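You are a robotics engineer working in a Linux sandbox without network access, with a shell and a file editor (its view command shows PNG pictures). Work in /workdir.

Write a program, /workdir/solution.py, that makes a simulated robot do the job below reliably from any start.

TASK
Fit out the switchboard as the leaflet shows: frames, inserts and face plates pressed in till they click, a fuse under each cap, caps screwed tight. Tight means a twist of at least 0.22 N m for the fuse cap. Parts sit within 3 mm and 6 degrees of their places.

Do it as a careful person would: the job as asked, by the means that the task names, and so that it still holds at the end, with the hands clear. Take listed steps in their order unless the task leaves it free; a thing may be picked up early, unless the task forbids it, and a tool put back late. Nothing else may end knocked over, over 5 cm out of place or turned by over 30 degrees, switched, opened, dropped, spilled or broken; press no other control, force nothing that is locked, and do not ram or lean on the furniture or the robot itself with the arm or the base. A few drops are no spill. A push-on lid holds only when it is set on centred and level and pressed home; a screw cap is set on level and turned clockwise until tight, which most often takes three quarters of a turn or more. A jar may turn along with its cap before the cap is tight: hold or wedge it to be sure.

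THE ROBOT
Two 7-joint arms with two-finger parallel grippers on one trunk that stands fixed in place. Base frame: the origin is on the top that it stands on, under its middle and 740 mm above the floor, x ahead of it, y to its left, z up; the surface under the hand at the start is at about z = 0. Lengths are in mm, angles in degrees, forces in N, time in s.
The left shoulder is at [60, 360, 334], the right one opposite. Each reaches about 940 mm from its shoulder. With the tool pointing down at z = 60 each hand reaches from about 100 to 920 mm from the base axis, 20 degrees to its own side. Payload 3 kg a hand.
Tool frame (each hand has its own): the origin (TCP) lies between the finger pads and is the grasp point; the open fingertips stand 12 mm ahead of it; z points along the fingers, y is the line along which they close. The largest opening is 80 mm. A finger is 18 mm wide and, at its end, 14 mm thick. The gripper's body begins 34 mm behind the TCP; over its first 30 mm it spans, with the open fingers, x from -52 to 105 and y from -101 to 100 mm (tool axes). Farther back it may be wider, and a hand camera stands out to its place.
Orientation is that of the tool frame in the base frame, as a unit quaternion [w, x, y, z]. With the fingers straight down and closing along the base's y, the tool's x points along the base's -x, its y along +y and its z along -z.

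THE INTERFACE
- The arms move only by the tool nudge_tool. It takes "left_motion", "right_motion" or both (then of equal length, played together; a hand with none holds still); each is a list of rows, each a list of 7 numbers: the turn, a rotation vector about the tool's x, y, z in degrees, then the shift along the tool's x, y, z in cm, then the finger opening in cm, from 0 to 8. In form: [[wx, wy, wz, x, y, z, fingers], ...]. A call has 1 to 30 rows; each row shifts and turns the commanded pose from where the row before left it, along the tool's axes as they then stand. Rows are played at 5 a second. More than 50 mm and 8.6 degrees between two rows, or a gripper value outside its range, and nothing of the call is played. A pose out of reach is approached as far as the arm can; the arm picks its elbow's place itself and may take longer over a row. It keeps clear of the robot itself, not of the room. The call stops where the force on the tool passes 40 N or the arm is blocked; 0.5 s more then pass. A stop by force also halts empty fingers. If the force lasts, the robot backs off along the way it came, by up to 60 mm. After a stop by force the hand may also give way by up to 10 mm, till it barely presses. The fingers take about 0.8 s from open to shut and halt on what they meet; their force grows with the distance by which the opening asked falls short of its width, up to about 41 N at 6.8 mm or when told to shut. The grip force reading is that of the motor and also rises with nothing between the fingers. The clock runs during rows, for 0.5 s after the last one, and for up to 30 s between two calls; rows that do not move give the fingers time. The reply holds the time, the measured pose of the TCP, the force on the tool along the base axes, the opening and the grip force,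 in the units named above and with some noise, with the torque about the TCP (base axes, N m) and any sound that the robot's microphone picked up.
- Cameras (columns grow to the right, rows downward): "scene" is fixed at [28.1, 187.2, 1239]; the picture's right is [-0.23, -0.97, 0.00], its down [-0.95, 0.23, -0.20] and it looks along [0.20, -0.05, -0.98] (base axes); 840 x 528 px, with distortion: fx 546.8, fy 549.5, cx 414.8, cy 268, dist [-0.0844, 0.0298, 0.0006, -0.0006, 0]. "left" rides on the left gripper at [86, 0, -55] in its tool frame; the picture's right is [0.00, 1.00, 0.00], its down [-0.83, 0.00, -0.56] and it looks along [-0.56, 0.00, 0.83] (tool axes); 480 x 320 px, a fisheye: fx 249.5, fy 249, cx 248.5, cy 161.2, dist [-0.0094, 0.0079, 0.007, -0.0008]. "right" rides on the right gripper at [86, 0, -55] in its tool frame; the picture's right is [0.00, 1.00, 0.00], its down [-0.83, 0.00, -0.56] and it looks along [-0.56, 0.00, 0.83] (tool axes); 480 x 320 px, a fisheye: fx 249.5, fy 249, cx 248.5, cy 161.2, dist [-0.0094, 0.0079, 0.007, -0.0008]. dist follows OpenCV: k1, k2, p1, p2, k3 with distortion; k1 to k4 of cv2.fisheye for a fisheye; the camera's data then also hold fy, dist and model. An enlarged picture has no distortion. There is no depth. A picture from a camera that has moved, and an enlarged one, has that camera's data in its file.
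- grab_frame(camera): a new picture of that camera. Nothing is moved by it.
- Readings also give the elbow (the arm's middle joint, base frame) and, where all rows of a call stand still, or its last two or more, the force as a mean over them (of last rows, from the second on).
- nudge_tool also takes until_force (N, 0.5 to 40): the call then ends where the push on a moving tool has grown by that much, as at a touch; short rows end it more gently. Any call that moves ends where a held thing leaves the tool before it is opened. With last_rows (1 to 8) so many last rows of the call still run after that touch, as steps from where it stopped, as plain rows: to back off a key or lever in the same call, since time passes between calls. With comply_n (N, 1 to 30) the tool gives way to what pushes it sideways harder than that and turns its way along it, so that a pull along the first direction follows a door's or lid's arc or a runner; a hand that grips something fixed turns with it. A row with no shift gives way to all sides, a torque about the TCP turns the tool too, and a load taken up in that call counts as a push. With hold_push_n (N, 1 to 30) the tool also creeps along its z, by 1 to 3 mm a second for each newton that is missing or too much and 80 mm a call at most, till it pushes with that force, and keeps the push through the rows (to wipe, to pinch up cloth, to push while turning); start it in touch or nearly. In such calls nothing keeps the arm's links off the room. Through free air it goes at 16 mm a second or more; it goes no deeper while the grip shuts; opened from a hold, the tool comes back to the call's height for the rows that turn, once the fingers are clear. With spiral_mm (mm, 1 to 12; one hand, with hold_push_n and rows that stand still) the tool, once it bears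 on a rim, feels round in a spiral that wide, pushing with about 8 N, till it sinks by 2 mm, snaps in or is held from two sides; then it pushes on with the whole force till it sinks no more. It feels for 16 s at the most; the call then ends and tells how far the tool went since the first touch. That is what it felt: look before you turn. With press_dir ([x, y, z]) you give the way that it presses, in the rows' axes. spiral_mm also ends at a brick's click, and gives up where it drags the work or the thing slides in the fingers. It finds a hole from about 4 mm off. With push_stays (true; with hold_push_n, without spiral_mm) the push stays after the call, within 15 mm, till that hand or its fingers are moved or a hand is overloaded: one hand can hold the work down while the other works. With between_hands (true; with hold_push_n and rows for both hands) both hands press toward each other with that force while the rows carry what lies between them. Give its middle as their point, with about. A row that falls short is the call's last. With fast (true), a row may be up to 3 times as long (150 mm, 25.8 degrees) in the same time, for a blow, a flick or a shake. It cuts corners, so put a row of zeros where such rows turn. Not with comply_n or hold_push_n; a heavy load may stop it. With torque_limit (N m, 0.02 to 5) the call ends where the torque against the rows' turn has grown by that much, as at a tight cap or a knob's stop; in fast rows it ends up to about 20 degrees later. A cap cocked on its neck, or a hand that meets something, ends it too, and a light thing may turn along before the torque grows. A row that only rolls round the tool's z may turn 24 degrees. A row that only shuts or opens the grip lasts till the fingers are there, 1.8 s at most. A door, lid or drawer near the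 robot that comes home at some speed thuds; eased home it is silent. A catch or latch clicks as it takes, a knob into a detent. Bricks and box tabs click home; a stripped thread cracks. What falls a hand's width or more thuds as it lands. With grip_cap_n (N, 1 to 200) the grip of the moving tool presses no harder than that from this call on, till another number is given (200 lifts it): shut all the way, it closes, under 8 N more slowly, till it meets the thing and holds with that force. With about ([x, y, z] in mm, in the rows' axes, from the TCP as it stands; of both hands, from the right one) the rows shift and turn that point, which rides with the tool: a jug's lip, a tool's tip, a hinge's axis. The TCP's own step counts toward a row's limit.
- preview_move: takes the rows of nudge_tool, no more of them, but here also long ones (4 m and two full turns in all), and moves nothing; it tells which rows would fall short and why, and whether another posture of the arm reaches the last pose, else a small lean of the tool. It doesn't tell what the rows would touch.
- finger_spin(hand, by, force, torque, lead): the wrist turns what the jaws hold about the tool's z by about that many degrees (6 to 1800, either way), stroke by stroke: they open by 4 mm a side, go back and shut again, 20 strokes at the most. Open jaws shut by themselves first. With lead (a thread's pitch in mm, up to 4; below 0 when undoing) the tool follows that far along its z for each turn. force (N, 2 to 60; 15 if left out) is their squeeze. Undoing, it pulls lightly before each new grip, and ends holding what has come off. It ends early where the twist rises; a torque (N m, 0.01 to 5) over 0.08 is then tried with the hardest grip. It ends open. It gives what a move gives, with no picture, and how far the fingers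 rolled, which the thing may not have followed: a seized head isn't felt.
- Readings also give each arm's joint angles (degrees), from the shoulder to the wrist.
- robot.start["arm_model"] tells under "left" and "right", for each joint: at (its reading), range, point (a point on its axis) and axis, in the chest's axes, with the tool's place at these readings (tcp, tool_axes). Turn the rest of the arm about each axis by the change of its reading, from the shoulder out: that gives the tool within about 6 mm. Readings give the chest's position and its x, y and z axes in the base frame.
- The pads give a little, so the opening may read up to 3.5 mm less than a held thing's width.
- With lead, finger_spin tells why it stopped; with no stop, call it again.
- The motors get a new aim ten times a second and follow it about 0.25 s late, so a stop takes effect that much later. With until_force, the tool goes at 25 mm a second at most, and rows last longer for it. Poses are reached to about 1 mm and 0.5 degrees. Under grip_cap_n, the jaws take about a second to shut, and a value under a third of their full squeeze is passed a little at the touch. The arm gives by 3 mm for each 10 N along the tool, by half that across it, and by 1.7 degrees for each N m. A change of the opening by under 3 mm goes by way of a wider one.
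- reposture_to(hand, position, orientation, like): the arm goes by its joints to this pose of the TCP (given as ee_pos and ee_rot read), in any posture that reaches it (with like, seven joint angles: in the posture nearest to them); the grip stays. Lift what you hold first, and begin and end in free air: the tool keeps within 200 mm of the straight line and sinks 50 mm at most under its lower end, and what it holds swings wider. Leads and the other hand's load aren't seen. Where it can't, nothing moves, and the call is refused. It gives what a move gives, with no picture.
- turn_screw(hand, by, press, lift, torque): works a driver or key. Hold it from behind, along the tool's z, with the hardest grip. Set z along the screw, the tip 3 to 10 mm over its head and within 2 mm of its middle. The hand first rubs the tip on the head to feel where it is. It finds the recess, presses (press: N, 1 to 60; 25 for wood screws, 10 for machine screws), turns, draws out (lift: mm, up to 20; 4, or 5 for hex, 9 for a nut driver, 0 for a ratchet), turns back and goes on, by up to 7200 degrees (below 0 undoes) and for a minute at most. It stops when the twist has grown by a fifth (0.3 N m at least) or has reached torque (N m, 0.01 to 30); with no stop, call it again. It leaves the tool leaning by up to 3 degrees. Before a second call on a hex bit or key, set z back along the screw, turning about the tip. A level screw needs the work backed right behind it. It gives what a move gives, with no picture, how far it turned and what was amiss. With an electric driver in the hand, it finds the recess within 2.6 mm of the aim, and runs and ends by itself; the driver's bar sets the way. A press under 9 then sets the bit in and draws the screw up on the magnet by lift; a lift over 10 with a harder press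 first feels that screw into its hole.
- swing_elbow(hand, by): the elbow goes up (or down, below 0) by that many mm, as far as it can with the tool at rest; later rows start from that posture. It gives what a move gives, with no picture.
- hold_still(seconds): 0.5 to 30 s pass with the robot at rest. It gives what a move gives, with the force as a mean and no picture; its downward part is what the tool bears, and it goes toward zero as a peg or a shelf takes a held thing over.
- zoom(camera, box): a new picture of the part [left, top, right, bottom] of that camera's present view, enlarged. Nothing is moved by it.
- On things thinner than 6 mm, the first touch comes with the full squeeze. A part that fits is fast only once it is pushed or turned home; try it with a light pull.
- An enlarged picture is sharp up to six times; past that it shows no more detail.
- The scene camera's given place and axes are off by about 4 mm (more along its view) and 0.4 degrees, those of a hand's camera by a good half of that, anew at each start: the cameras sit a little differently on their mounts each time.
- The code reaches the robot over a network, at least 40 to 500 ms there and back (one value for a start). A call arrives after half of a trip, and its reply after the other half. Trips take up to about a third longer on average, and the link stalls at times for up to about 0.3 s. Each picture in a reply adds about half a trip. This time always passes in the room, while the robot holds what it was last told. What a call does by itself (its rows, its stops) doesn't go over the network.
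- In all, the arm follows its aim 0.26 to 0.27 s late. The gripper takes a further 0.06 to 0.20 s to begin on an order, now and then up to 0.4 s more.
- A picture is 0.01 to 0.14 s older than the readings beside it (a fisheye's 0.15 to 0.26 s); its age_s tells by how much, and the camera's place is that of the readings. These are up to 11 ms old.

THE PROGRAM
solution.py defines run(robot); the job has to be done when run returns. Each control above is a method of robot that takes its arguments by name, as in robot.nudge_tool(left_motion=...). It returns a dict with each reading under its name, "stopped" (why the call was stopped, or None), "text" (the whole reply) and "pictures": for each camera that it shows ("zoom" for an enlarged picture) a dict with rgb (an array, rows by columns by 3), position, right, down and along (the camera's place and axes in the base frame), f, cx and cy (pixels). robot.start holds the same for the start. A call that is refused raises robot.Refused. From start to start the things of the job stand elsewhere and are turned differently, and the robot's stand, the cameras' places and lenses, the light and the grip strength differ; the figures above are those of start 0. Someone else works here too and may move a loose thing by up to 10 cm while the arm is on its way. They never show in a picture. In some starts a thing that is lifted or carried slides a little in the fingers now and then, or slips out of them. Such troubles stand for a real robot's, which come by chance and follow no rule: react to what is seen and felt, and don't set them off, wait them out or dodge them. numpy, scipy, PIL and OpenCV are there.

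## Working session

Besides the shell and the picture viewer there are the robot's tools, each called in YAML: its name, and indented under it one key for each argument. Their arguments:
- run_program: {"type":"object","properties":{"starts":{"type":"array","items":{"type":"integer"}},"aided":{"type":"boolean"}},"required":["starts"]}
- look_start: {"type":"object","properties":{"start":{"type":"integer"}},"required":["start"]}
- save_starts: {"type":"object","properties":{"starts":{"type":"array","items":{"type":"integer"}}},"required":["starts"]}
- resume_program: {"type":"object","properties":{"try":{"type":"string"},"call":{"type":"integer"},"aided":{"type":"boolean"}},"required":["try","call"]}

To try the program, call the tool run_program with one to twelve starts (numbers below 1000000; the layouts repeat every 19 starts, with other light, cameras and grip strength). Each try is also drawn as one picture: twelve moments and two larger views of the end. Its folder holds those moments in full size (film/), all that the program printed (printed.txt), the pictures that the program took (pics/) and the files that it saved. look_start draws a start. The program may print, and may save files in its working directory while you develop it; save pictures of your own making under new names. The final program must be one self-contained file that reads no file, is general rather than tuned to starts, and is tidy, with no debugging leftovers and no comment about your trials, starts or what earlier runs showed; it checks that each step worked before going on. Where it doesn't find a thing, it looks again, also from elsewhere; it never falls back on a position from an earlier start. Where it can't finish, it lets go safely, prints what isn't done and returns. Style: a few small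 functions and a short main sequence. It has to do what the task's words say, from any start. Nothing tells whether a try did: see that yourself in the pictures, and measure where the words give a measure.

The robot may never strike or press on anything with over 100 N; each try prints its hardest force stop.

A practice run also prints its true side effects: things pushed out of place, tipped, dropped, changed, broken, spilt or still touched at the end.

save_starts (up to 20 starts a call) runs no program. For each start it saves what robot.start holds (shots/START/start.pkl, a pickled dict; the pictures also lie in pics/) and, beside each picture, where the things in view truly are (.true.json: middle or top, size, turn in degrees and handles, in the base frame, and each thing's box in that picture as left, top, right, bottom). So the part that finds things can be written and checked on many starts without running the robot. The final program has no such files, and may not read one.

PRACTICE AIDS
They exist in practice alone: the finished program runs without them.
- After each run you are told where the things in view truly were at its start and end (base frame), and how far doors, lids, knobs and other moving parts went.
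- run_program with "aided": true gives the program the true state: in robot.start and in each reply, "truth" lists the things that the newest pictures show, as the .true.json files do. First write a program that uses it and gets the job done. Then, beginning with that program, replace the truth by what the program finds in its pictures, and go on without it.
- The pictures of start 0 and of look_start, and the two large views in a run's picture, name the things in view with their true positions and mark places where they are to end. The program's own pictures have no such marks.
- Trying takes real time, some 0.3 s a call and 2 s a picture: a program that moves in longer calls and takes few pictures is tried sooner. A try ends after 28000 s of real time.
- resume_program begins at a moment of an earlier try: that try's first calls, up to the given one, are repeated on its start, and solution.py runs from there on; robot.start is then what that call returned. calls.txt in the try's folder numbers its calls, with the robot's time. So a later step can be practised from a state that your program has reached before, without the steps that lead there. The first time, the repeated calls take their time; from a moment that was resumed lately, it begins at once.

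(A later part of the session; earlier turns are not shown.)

```bash
cd /workdir; wc -l dev/src/*; cat dev/build; cat dev/src/a_*.py dev/src/b_*.py
```

```text
  161 dev/src/a_geometry.py
   82 dev/src/b_things.py
   81 dev/src/c_kinematics.py
  210 dev/src/d_vision.py
  228 dev/src/e_room.py
  236 dev/src/f_arm.py
  172 dev/src/g_looking.py
  298 dev/src/h_handling.py
  214 dev/src/i_job.py
 1682 total
#!/bin/bash
cd /workdir; cat dev/src/[a-i]_*.py > solution.py; [ "$1" = final ] || cat dev/tail.py >> solution.py; python -m pyflakes solution.py 2>/dev/null; python -c "import solution" && wc -l solution.py
"""Fits out the switchboard in the leaflet's order: frames, inserts, face plates, fuses, caps.

Every thing is a union of rounded prisms. The same shapes serve to find it in the hand cameras'
pictures, to measure how it sits in the fingers, and to keep the arms clear of it.
Lengths are in mm, angles in degrees, poses are 4 x 4 matrices in the base frame.
"""
from contextlib import suppress
from dataclasses import dataclass, field, replace
from functools import lru_cache
from itertools import product
from typing import NamedTuple

import cv2
import numpy as np
from scipy.ndimage import gaussian_filter, map_coordinates
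from scipy.optimize import least_squares
from scipy.sparse.csgraph import shortest_path
from scipy.spatial.distance import cdist
from scipy.spatial.transform import Rotation

inv = np.linalg.inv
random = np.random.default_rng(0)


class Trouble(Exception):
    """A step did not work out."""


class Misfit(Trouble):
    """A part goes into a seat, but is not the one that holds there."""


# ---------------------------------------------------------------- poses and shapes

def move(x=0., y=0., z=0., rx=0., ry=0., rz=0.):
    """The pose (or array of poses) with this shift and this rotation vector."""
    v = np.stack(np.broadcast_arrays(x, y, z, rx, ry, rz), -1)
    pose = np.tile(np.eye(4), (*v.shape[:-1], 1, 1))
    pose[..., :3, :3] = Rotation.from_rotvec(v[..., 3:], degrees=True).as_matrix()
    pose[..., :3, 3] = v[..., :3]
    return pose


def unmove(pose):
    return np.r_[pose[:3, 3], Rotation.from_matrix(pose[:3, :3]).as_rotvec(degrees=True)]


def apply(pose, points):
    return points @ pose[..., :3, :3].swapaxes(-1, -2) + pose[..., None, :3, 3]


def unit(v):
    return v / np.linalg.norm(v, axis=-1, keepdims=True)


def dot(a, b):
    return (a * b).sum(-1)


class Prism(NamedTuple):
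    """An upright prism with rounded corners. A shape is a tuple of them, added in turn; a hole is cut from above (1) or below (-1)."""
    length: float
    width: float
    bottom: float
    top: float
    radius: float = 0.
    x: float = 0.
    y: float = 0.
    hole: int = 0
    painted: bool = False


def disc(diameter, bottom, top, **place):
    return Prism(diameter, diameter, bottom, top, diameter / 2, **place)


def depth(shape, points):
    """Signed distance from a shape to points in its frame."""
    total = np.full(points.shape[:-1], np.inf)
    for p in shape:
        a = abs(points[..., 0] - p.x) - p.length / 2 + p.radius
        b = abs(points[..., 1] - p.y) - p.width / 2 + p.radius
        side = np.hypot(a.clip(0), b.clip(0)) + np.maximum(a, b).clip(None, 0) - p.radius
        below, above = p.bottom - points[..., 2], points[..., 2] - p.top
        end = below if p.hole > 0 else above if p.hole else np.maximum(below, above)
        d = np.hypot(side.clip(0), end.clip(0)) + np.maximum(side, end).clip(None, 0)
        total = np.maximum(total, -d) if p.hole else np.minimum(total, d)
    return total


@lru_cache(None)
def outline(p, z, step=4.):
    """Points round a prism at height z, and the normals that point out of the material there."""
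    rows = []
    a, b = p.length / 2 - p.radius, p.width / 2 - p.radius
    for s in (1, -1):
        rows += [(t, s * b, 0, s) for t in np.linspace(-a, a, int(2 * a / step) + 2)[1:-1]]
        rows += [(s * a, t, s, 0) for t in np.linspace(-b, b, int(2 * b / step) + 2)[1:-1]]
    n = 4 * int(np.sqrt(p.radius) * 6 / step + 1)
    for t in (np.arange(n) + .5) * 2 * np.pi / n:
        rows.append((np.sign(np.cos(t)) * a, np.sign(np.sin(t)) * b, np.cos(t), np.sin(t)))
    x, y, nx, ny = np.array(rows).T
    normals = np.stack([nx, ny, 0 * nx], 1)
    return np.stack([x + p.x, y + p.y, 0 * x + z], 1) + p.radius * normals, -normals if p.hole else normals


def ring(x, y, radius, z=0):
    return apply(move(x, y, z), outline(disc(2 * radius, 0, 0), 0, 10)[0])


@lru_cache(None)
def cloud(shape):
    """Points that fill a shape closely enough to test it for collisions."""
    points = []
    for p in solids(shape):
        spread = lambda middle, size, step: middle + np.linspace(-.5, .5, int(size / step) + 2) * size
        grid = np.array(list(product(spread(p.x, p.length, 14), spread(p.y, p.width, 14),
                                     spread((p.top + p.bottom) / 2, p.top - p.bottom, 30))))
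        points += [grid[depth([p], grid) < .01], outline(p, p.bottom, 14)[0], outline(p, p.top, 14)[0]]
    points = np.unique(np.vstack(points).round(1), axis=0)
    return points[depth(shape, points) < .2]


def solids(shape):
    return tuple(p for p in shape if not p.hole)


@dataclass(eq=False)
class Thing:
    shape: tuple
    pose: np.ndarray = field(default_factory=move)

    @property
    def corners(self):
        return apply(self.pose, bounds(self.shape))

    @property
    def middle(self):
        return self.corners.mean(0)

    @property
    def points(self):
        return apply(self.pose, cloud(self.shape))

    def distance(self, points, reach=40.):
        """Distance to points in the base frame, counted no farther than reach."""
        corners = self.corners
        near = ((points > corners.min(0) - reach) & (points < corners.max(0) + reach)).all(-1)
        found = np.full(near.shape, reach)
        if near.any():
            found[near] = depth(self.shape, apply(inv(self.pose), points[near])).clip(None, reach)
        return found


@lru_cache(None)
def bounds(shape):
    low = np.min([(p.x - p.length / 2, p.y - p.width / 2, p.bottom) for p in solids(shape)], 0)
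    high = np.max([(p.x + p.length / 2, p.y + p.width / 2, p.top) for p in solids(shape)], 0)
    return np.array(list(product(*zip(low, high))))


# ---------------------------------------------------------------- the things of the job

BOXES = (86, 0, -86)
SLOTS = (24.5, 0, -24.5)
HOLDERS = ((38, -178.1), (-38, -178.1))
BOARD = (Prism(155.6, 352.5, 0, 12, 3, y=-45.7),
         *(p for y in BOXES for p in (
             Prism(116, 72, 12, 52.1, 8, y=y), Prism(110, 65.6, 15, 52.1, 5, y=y, hole=1),
             *(Prism(14, 13, 12, 52.1, 2, x, y) for x in (48.5, -48.5)),
             *(disc(5.7, 40, 52.1, x=x, y=y, hole=1) for x in (48, -48)))),
         *(p for x, y in HOLDERS for p in (
             Prism(44, 44, 12, 34, 4, x, y), disc(23, 34, 46, x=x, y=y), disc(12.6, 24, 46, x=x, y=y, hole=1))),
         *(Prism(22, 22, 0, 3, y=y) for y in (141.3, -232.7)))
LEAFLET = tuple(Prism(200 - 11 * k, 425, 0, 20 * k + 20, x=5.5 * k) for k in range(14))
MAST = (disc(112, 0, 70, x=-6), Prism(205, 58, 55, 104, 8, x=-25), Prism(80, 60, 104, 800, 30, x=-22),
        Prism(220, 220, 800, 1000, 30, x=-100))
ARM_FOOT = (Prism(222, 192, 0, 25, 60, x=-38), Prism(200, 150, 25, 100, 65, x=-30), disc(126, 100, 190))
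WALL = (Prism(200, 4000, 0, 2000, x=100),)

SHAPES = {
    'frame': (Prism(108, 56, 8, 11, 6), Prism(78, 56, 0, 8), *(Prism(78, 4, 11, 14, y=y) for y in (26, -26)),
              *(Prism(20.7, 40.7, -1, 11, x=x, hole=1) for x in SLOTS)),
    'insert': (Prism(23.3, 45, 16, 25, 1.5), Prism(19.6, 39.6, 0, 16)),
    'plate': (Prism(120, 74, 0, 9, 7), Prism(73.2, 46, -1, 9, hole=1)),
    'fuse': (disc(12, 0, 35.6), disc(12, 15, 21, painted=True)),
    'cap': (disc(34, 0, 28), disc(30, 0, 30), disc(26.5, 0, 22, hole=-1)),
    'stand': (Prism(84, 36, 0, 20, 2), *(disc(13, 4, 20, x=x, hole=1) for x in (22, -22)))}


class Rest(NamedTuple):
    """A way in which a part can rest on the table: its pose over the footprint that pictures then show."""
    kind: str
    footprint: tuple
    pose: np.ndarray = move()


RESTS = (Rest('frame', SHAPES['frame'][:1] + SHAPES['frame'][4:]), Rest('plate', SHAPES['plate']),
         Rest('insert', SHAPES['insert'][:1]), Rest('cap', (disc(34, 8, 30),)), Rest('fuse', (disc(12, 14, 28),)),
         Rest('fuse', (Prism(32, 12, 4, 8),), move(-18, 0, 6, ry=90)), Rest('stand', (Prism(84, 36, 14, 20),)))


class Colour(NamedTuple):
    """A part's top beside the table's, then how dark a socket's holes and (if close enough) a switch's groove are."""
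    strength: float = 0.
    hue: float = 0.
    light: float = np.inf
    holes: float = 0.
    groove: float = None

    def merge(self, other):
        """Of two looks at a part, the darker one has less glare."""
        darker = min(self, other, key=lambda colour: colour.light)
        return darker._replace(groove=self.groove if other.groove is None else other.groove)


@dataclass(eq=False)
class Part(Thing):
    kind: str = ''
    score: float = 0.
    colour: Colour = Colour()
    failures: int = 0

    @property
    def name(self):
        strength, hue, light, holes, groove = self.colour
        if self.kind == 'frame':
            return 'green frame' if hue < -.28 else 'grey frame' if light > 0 else 'black frame'
        if self.kind == 'insert':
            grooved = light > -.3 if groove is None else groove > .22
            return ('pilot lamp' if hue > .3 else 'bell push' if strength > -.12 else 'socket' if holes > .2
                    else 'switch' if grooved else 'blank')
        return self.kind

    @property
    def round(self):
        return self.kind in ('fuse', 'cap')

    @property
    def upright(self):
        return self.pose[2, 2] > .9
```

```bash
cd /workdir; cat dev/src/c_*.py dev/src/d_*.py
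```

```text
# ---------------------------------------------------------------- the arms' kinematics

LOW = np.array([-164, -99, -164, 6, -164, -33, -209.])
HIGH = np.array([164, 99, 164, 172.5, 164, 179, 119.])
EASY = np.array([15, 0, 0, 130, 0, 55, -45.])
PARKED = np.array([0, -20, 0, 100, 0, 85, 0.])
LINKS = [(0, 334, 0), (0, 0, -90), (0, 316, 90), (82.5, 0, 90), (-82.5, 384, -90), (0, 0, 90), (88, 0, 90)]
MIRROR = {'right': np.eye(4), 'left': np.diag([1., -1, 1, 1])}
FOOT = np.array([60, -360, 0.])
COLUMNS = np.array(list(product(FOOT[:1], (FOOT[1], -FOOT[1]), (60, 120, 180))))
TIP = 12.3
DOWN = move(rx=180)
CAMERA = move(86, 0, -55, ry=-34.2) @ move(rz=90)
# Balls that wrap the links: link, centre in its frame, radius. The first seven are shoulder and upper arm.
BALLS = np.array([
    (0, 0, 0, -130, 62), (0, 0, 0, -65, 68), (0, 0, 70, 0, 64), (0, 0, -70, 0, 64),
    (1, 0, -70, 0, 66), (1, 0, -135, 0, 62), (1, 0, -200, 0, 62),
    (2, 0, 0, -70, 62), (3, 0, 0, 55, 60), (3, 0, 0, -55, 60), (3, -75, 55, 0, 62), (3, -82, 115, 0, 62),
    (4, 0, 0, -210, 62), (4, 0, 50, -150, 50), (4, 0, -50, -150, 50), (4, 0, 75, -80, 42), (4, 0, -75, -80, 42),
    (4, 0, 70, 0, 58), (4, 0, -70, 0, 58), (5, 0, 0, 0, 60), (5, 88, 35, 0, 54), (5, 88, -10, 0, 54),
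    (6, 0, 0, 70, 52), (6, 0, 60, 75, 32), (6, 0, -60, 75, 32)])


def forward(side, q):
    """The tool's pose and the centres of the links' balls, for one or many sets of joint readings."""
    angles = np.radians(q * [1, 1, 1, -1, 1, -1, 1] + [0, 0, 0, 0, 0, 180, 0])
    pose, frames = move(*FOOT), []
    for (a, d, twist), angle in zip(LINKS, np.degrees(np.moveaxis(angles, -1, 0))):
        pose = pose @ move(a, rx=twist) @ move(z=d, rz=angle)
        frames.append(MIRROR[side] @ pose)
    frames = np.stack(frames, -3)
    balls = apply(frames[..., BALLS[:, 0], :, :], BALLS[:, None, 1:4])[..., 0, :]
    return frames[..., 6, :, :] @ move(z=207, rz=180) @ MIRROR[side], balls


def postures(side, tool):
    """All joint readings that give this tool pose, with the last joint in steps of 1.5 degrees."""
    tool = MIRROR[side] @ tool @ MIRROR[side]
    q7, bend, flip = (g.ravel() for g in np.meshgrid(np.radians(np.arange(LOW[6], HIGH[6], 1.5)), [1, -1], [1, -1]))
    mix = lambda a, u, b, v: a[:, None] * u + b[:, None] * v
    turn = lambda u, v, axis: np.arctan2(dot(np.cross(u, v), axis), dot(u, v))
    z7, x6 = tool[:3, 2], mix(-np.cos(q7), tool[:3, 0], np.sin(q7), tool[:3, 1])
    wrist = tool[:3, 3] - 207 * z7 - 88 * x6 - FOOT - [0, 0, 334]
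    upper, fore = np.hypot(316, 82.5), np.hypot(384, 82.5)
    with np.errstate(invalid='ignore'):
        q4 = (np.arctan2(82.5, 316) + np.arctan2(82.5, 384)
              + np.arccos((dot(wrist, wrist) - upper ** 2 - fore ** 2) / (2 * upper * fore)))
        along, a, b = 384 + 316 * np.cos(q4) + 82.5 * np.sin(q4), dot(wrist, x6), wrist @ z7
        q6 = np.arctan2(a, b) + bend * np.arccos(along / np.hypot(a, b))
    z5 = mix(np.sin(q6), x6, np.cos(q6), z7)
    x4 = unit(along[:, None] * z5 - wrist)
    z3, x3 = mix(-np.sin(q4), x4, np.cos(q4), z5), mix(np.cos(q4), x4, np.sin(q4), z5)
    q1, q2 = np.arctan2(flip * z3[:, 1], flip * z3[:, 0]), flip * np.arccos(z3[:, 2].clip(-1, 1))
    q3 = turn(np.stack([np.cos(q1) * np.cos(q2), np.sin(q1) * np.cos(q2), -np.sin(q2)], 1), x3, z3)
    q5 = turn(x4, mix(-np.cos(q6), x6, np.sin(q6), z7), z5)
    q = np.degrees(np.stack([q1, q2, q3, q4, q5, (q6 + np.pi / 2) % (2 * np.pi) - np.pi / 2, q7], 1))
    return q[((q > LOW + 2) & (q < HIGH - 2)).all(1)]


def strain(q):
    """How awkward a posture is: far from an easy one, or near the joints' limits."""
    room = np.minimum(q - LOW, HIGH - q)
    return (((q - EASY) * [.4, .3, .8, .3, 1, .3, .25]) ** 2 + 12 * (18 - room).clip(0) ** 2).sum(-1) / 1000


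def nearest(side, tool, like):
    """The posture for this tool pose that is nearest to a given one, or None if all are far from it."""
    q = postures(side, tool)
    change = np.linalg.norm(q - like, axis=1)
    return q[change.argmin()] if len(q) and change.min() < 60 else None


@lru_cache(None)
def hand(opening):
    """The gripper's shape in the tool frame; the finger tips come first."""
    tips = [Prism(18, 14, -9, TIP, y=s * (opening / 2 + 7)) for s in (1, -1)]
    roots = [Prism(21, 26, -34, -9, y=s * (opening / 2 + 13)) for s in (1, -1)]
    return (*tips, *roots, Prism(58, 208, -107, -33, 16), Prism(30, 56, -87, -45, x=-45),
            Prism(54, 46, -95, -40, x=54), Prism(28, 46, -95, -47, x=94))


# ---------------------------------------------------------------- finding things by their footprints

class Picture:
    """An enlarged (distortion-free) picture. fix is the camera's offset from where it is said to be."""

    def __init__(self, data, fix, fingers, wood=None):
        self.said = move(*data['position'])
        self.said[:3, :3] = Rotation.from_matrix(np.stack([data['right'], data['down'], data['along']], 1)).as_matrix()
        self.fix, self.fingers = fix, fingers
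        self.focal, self.centre = data['f'], np.array([data['cx'], data['cy']]) - .5
        rgb = cv2.GaussianBlur(data['rgb'].astype(np.float32), (0, 0), .8)
        self.shade, self.blurs = np.sqrt(rgb) * 16, {}
        r, g, b = np.moveaxis(np.log(rgb + 8), -1, 0)
        tint = np.stack([r - g, g - b], -1)
        if wood is None:
            middle = self.plan(tint, np.arange(200, 600, 4.), np.arange(-400, 400, 4.), 0)
            wood = np.median(middle[(middle > [.03, .2]).all(-1)], 0)
        alike = np.linalg.norm(tint - wood, axis=-1) < .07
        self.wood = np.median(tint[alike], 0) if alike.mean() > .1 else wood
        red, yellow = unit(self.wood)
        strength, hue = (tint - self.wood) @ [red, yellow], (tint - self.wood) @ [yellow, -red]
        odd = np.hypot(hue / np.where(hue > 0, .1, .22), strength / np.where(strength < 0, .16, .3))
        light, weight = (r + g + b) / 3, (odd < .7) + np.float32(1e-4)
        bright = (light - cv2.blur(light * weight, (161, 161)) / cv2.blur(weight, (161, 161))).clip(0)
        odd = np.hypot(odd / (cv2.dilate(odd, np.ones((7, 7))) / 2.5).clip(1), bright / .42)
        self.colour = np.stack([strength, hue, light], -1).astype(np.float32)
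        self.table = (2.5 - 2 * odd).clip(0, 1).astype(np.float32)
        self.red = ((hue - .03) / .04).clip(0, 1).astype(np.float32)
        self.blue = ((-.5 - strength) * 8 + .5).clip(0, 1).astype(np.float32)

    def slopes(self, sigma):
        """The products of the picture's slopes (xx, xy, yy) at this blur."""
        if sigma not in self.blurs:
            gx, gy = np.gradient(cv2.GaussianBlur(self.shade, (0, 0), sigma) * (sigma + 1), axis=(1, 0))
            self.blurs[sigma] = np.stack([dot(gx, gx), dot(gx, gy), dot(gy, gy)], -1)
        return self.blurs[sigma]

    @property
    def pose(self):
        return self.said @ self.fix

    def project(self, points):
        ray = apply(inv(self.pose), points)
        return ray[..., :2] / ray[..., 2:].clip(1) * self.focal + self.centre

    def holds(self, points):
        pixels = self.project(points)
        return ((pixels > 6) & (pixels < np.array(self.shade.shape[1::-1]) - 7)).all(-1)

    def shows(self, points):
        """Whether points are in the picture and not behind the fingers."""
        return self.holds(points) & (self.at(self.cover([self.fingers]), points) < .5)

    @staticmethod
    def sample(image, pixels):
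        pixels = pixels.astype(np.float32)
        return cv2.remap(image, pixels[..., 0], pixels[..., 1], cv2.INTER_LINEAR)

    def at(self, image, points):
        pixels = self.project(points).reshape(len(points), -1, 2)
        return self.sample(image, pixels).reshape(points.shape[:-1] + image.shape[2:])

    def cover(self, things):
        """An image that is 1 where these things are."""
        image = np.zeros_like(self.table)
        for thing in things:
            for p in solids(thing.shape):
                corners = apply(thing.pose, bounds((p,)))
                if apply(inv(self.pose), corners)[:, 2].min() > 5:
                    cv2.fillConvexPoly(image, cv2.convexHull(self.project(corners).astype(np.int32)), 1)
        return cv2.dilate(image, np.ones((9, 9)))

    def plan(self, image, x, y, z):
        """An image of this picture laid out on the level z, with x down its rows and y along them."""
        return self.at(image, np.stack(np.broadcast_arrays(x[:, None], y, z), -1))


@lru_cache(None)
def stencil(footprint, step, yaw, rim):
    """Weights that give the mean of a plan round a footprint less its mean on it."""
    half = int((np.linalg.norm(bounds(footprint)[:, :2], axis=1).max() + rim + 2 * step) / step)
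    ticks = np.arange(-half, half + 1) * step
    points = np.stack(np.broadcast_arrays(ticks[:, None], ticks, 0.), -1)
    tall, points = [p._replace(bottom=-999, top=999) for p in footprint], apply(move(rz=-yaw), points)
    inside, away = (-depth(tall, points) / step + .2).clip(0, 1), depth(tall[:1], points) - 1.5
    around = (away / step + .5).clip(0, 1) * ((rim - away) / step + .5).clip(0, 1)
    return (around / around.sum() - inside / inside.sum()).astype(np.float32)


def match_footprint(footprint, bare, x, y, yaws, least=.5, rim=5):
    """Poses where a footprint is covered and bare table lies round it, as (score, pose), best first."""
    best, turn = np.zeros_like(bare), np.zeros_like(bare)
    for yaw in yaws:
        score = cv2.filter2D(bare, -1, stencil(footprint, round(x[1] - x[0]), yaw, rim))
        turn[score > best] = yaw
        best = np.maximum(best, score)
    peaks = np.argwhere((best == cv2.dilate(best, np.ones((11, 11)))) & (best > least))
    return sorted(((best[i, j], move(x[i], y[j], rz=turn[i, j])) for i, j in peaks), key=lambda m: -m[0])


# ---------------------------------------------------------------- measuring things by their edges

@lru_cache(None)
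def rims(shape):
    """Points on a shape's level edges, their directions, and a point of free air beside each."""
    found = []
    for p in shape:
        step = np.clip(min(p.length, p.width) / 14, 1.5, 4)
        for z, inward in ((p.top, -.5), (p.bottom, .5))[p.hole < 0:2 - (p.hole > 0)]:
            points, normals = outline(p, z, step)
            free = lambda out, up: depth(shape, points + out * normals + [0, 0, up]) > 0
            flush = free(.5, -inward) & ~free(-.5, -inward) & (not p.painted)
            real = free(.5, inward) & ~free(-.5, inward) & ~flush
            found.append(np.stack([points, np.cross(normals, [0, 0, 1]), points + .3 * normals + [0, 0, .3]])[:, real])
    return np.concatenate(found, 1)


def flanks(shape, eye):
    """The same for the upright edges that bound each prism as it is seen from the eye."""
    found = []
    for p in (p for p in solids(shape) if not p.painted):
        points, normals = outline(p, 0, .3)
        ray, middle = unit(points[:, :2] - eye[:2]), [p.x, p.y] - eye[:2]
        bearing = ray[:, 0] * middle[1] - ray[:, 1] * middle[0]
        if depth([p._replace(bottom=-999, top=999)], eye) > 0:
            for k, z in product((bearing.argmin(), bearing.argmax()), np.arange(p.bottom + 2, p.top - 1, 2)):
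                found.append([points[k] + [0, 0, z], [0, 0, 1], points[k] + .3 * normals[k] + [0, 0, z]])
    return np.reshape(found, (-1, 3, 3)).swapaxes(0, 1)


class Sight:
    """The edges of a thing that a picture can show, with other things in the way."""

    def __init__(self, picture, thing, others=()):
        eye = picture.pose[:3, 3]
        points, ways, air = np.concatenate([rims(thing.shape), flanks(thing.shape, unmove(inv(thing.pose) @ picture.pose)[:3])], 1)
        pixels, shown = picture.project(apply(thing.pose, points)), picture.holds(apply(thing.pose, points))
        air = apply(thing.pose, air[shown])[:, None]
        rays = air + unit(eye - air) * np.geomspace(1, 130, 50)[:, None]
        shown[shown] = np.min([t.distance(rays, 3.).min(1) for t in (thing, picture.fingers, *others)], 0) > .05
        self.picture, self.points = picture, points[shown]
        self.along = unit(picture.project(apply(thing.pose, points + .1 * ways)) - pixels)[shown]
        self.across = self.along[:, ::-1] * [1, -1]
        self.scale = picture.focal / np.median(apply(inv(picture.pose) @ thing.pose, self.points)[:, 2]) if shown.any() else 1.

    def pixels(self, poses):
        return self.picture.project(apply(poses, self.points))

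    def support(self, poses, blur):
        """How much of the edges the picture bears out (0 to 1), with the thing at each of these poses."""
        some = slice(None, None, len(self.points) // 160 + 1)
        slopes = self.picture.slopes(max(round(blur * self.scale * 2) / 2, .5))
        xx, xy, yy = np.moveaxis(self.picture.at(slopes, apply(poses, self.points[some])), -1, 0)
        nx, ny = self.across[some].T.astype(np.float32)
        across = np.sqrt((xx * nx * nx + 2 * xy * nx * ny + yy * ny * ny).clip(0))
        return (across / (np.sqrt(xx + yy) + 6) * across / np.sqrt(xx + yy + 1e-6)).mean(-1)

    def match(self, pose, reach):
        """For each edge point the nearest clear edge within reach, in pixels, and its weight."""
        pixels, span = self.pixels(pose), max(2., reach * self.scale)
        ticks = np.arange(-np.ceil(span) - 1, np.ceil(span) + 1.1, .5)
        lines = pixels[:, None] + ticks[:, None] * self.across[:, None]
        profile = sum(self.picture.sample(self.picture.shade, lines + k * self.along[:, None]) for k in (-2, 0, 2)) / 3
        slope, ticks = np.linalg.norm(profile[:, 2:] - profile[:, :-2], axis=2), ticks[2:-2]
        before, here, after = slope[:, :-2], slope[:, 1:-1], slope[:, 2:]
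        merit = np.sqrt(here) * (here >= np.maximum(before, after)) * np.exp(-(ticks / span) ** 2)
        best = np.arange(len(pixels)), merit.argmax(1)
        a, b, c = before[best], here[best], after[best]
        offset = ticks[best[1]] + .25 * ((a - c) / np.minimum(a - 2 * b + c, -1e-6)).clip(-1, 1)
        return pixels + offset[:, None] * self.across, (merit[best] > 0) * np.minimum(1, b / 10)


def search(sight, pose, pivot, span, step):
    """The best pose on a grid that reaches span (shifts, then turns, about the pivot's axes) to both sides."""
    local = inv(pivot) @ pose
    size = np.linalg.norm(apply(local, sight.points), axis=1).max()
    steps = [step] * 3 + [np.degrees(step / size)] * 3
    axes = [np.linspace(-s, s, 2 * int(np.ceil(s / d)) + 1) if s >= 1 else [0] for s, d in zip(span, steps)]
    poses = pivot @ move(*np.array(list(product(*axes))).T) @ local
    return poses[sight.support(poses, step / 2).argmax()]


def settle(sights, poses, pivot, spread):
    """The move of things as a group, expected within spread about the pivot, that lays their edges on the picture's."""
    x, motion = np.zeros(6), lambda x: pivot @ move(*x) @ inv(pivot)
    for reach in (1.5, 1., .6, .6):
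        matches = [sight.match(motion(x) @ pose, reach) for sight, pose in zip(sights, poses)]

        def misses(x):
            return np.concatenate([dot(s.pixels(motion(x) @ pose) - pixels, s.across) / s.scale * weight / (reach / 3)
                                   for s, pose, (pixels, weight) in zip(sights, poses, matches)])

        for _ in range(3):
            miss = misses(x)
            slopes = np.array([(misses(x + d) - miss) / 1e-3 for d in np.eye(6) * 1e-3])
            trust, pull = .2 / (1 + miss ** 2), 1 / np.square(spread).clip(1e-4)
            x = x - np.linalg.solve(slopes * trust @ slopes.T + np.diag(pull), slopes @ (trust * miss) + pull * x)
    return motion(x)


def measure(picture, thing, others, pivot, span):
    """Where a thing is, within span of where it was thought to be, and how well the picture bears that out."""
    pose, span = thing.pose, np.array(span)
    for step, limit in ((np.clip(span[0] / 4, .8, 2), span), (.8, np.minimum(span, 2.4))):
        sight = Sight(picture, Thing(thing.shape, pose), others)
        if len(sight.points) < 12:
            return thing.pose, 0.
        pose = search(sight, pose, pivot, limit, step)
    pose = settle([sight], [pose], pivot, np.minimum(span, 2)) @ pose
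    return pose, sight.support(pose[None], .3)[0]
```

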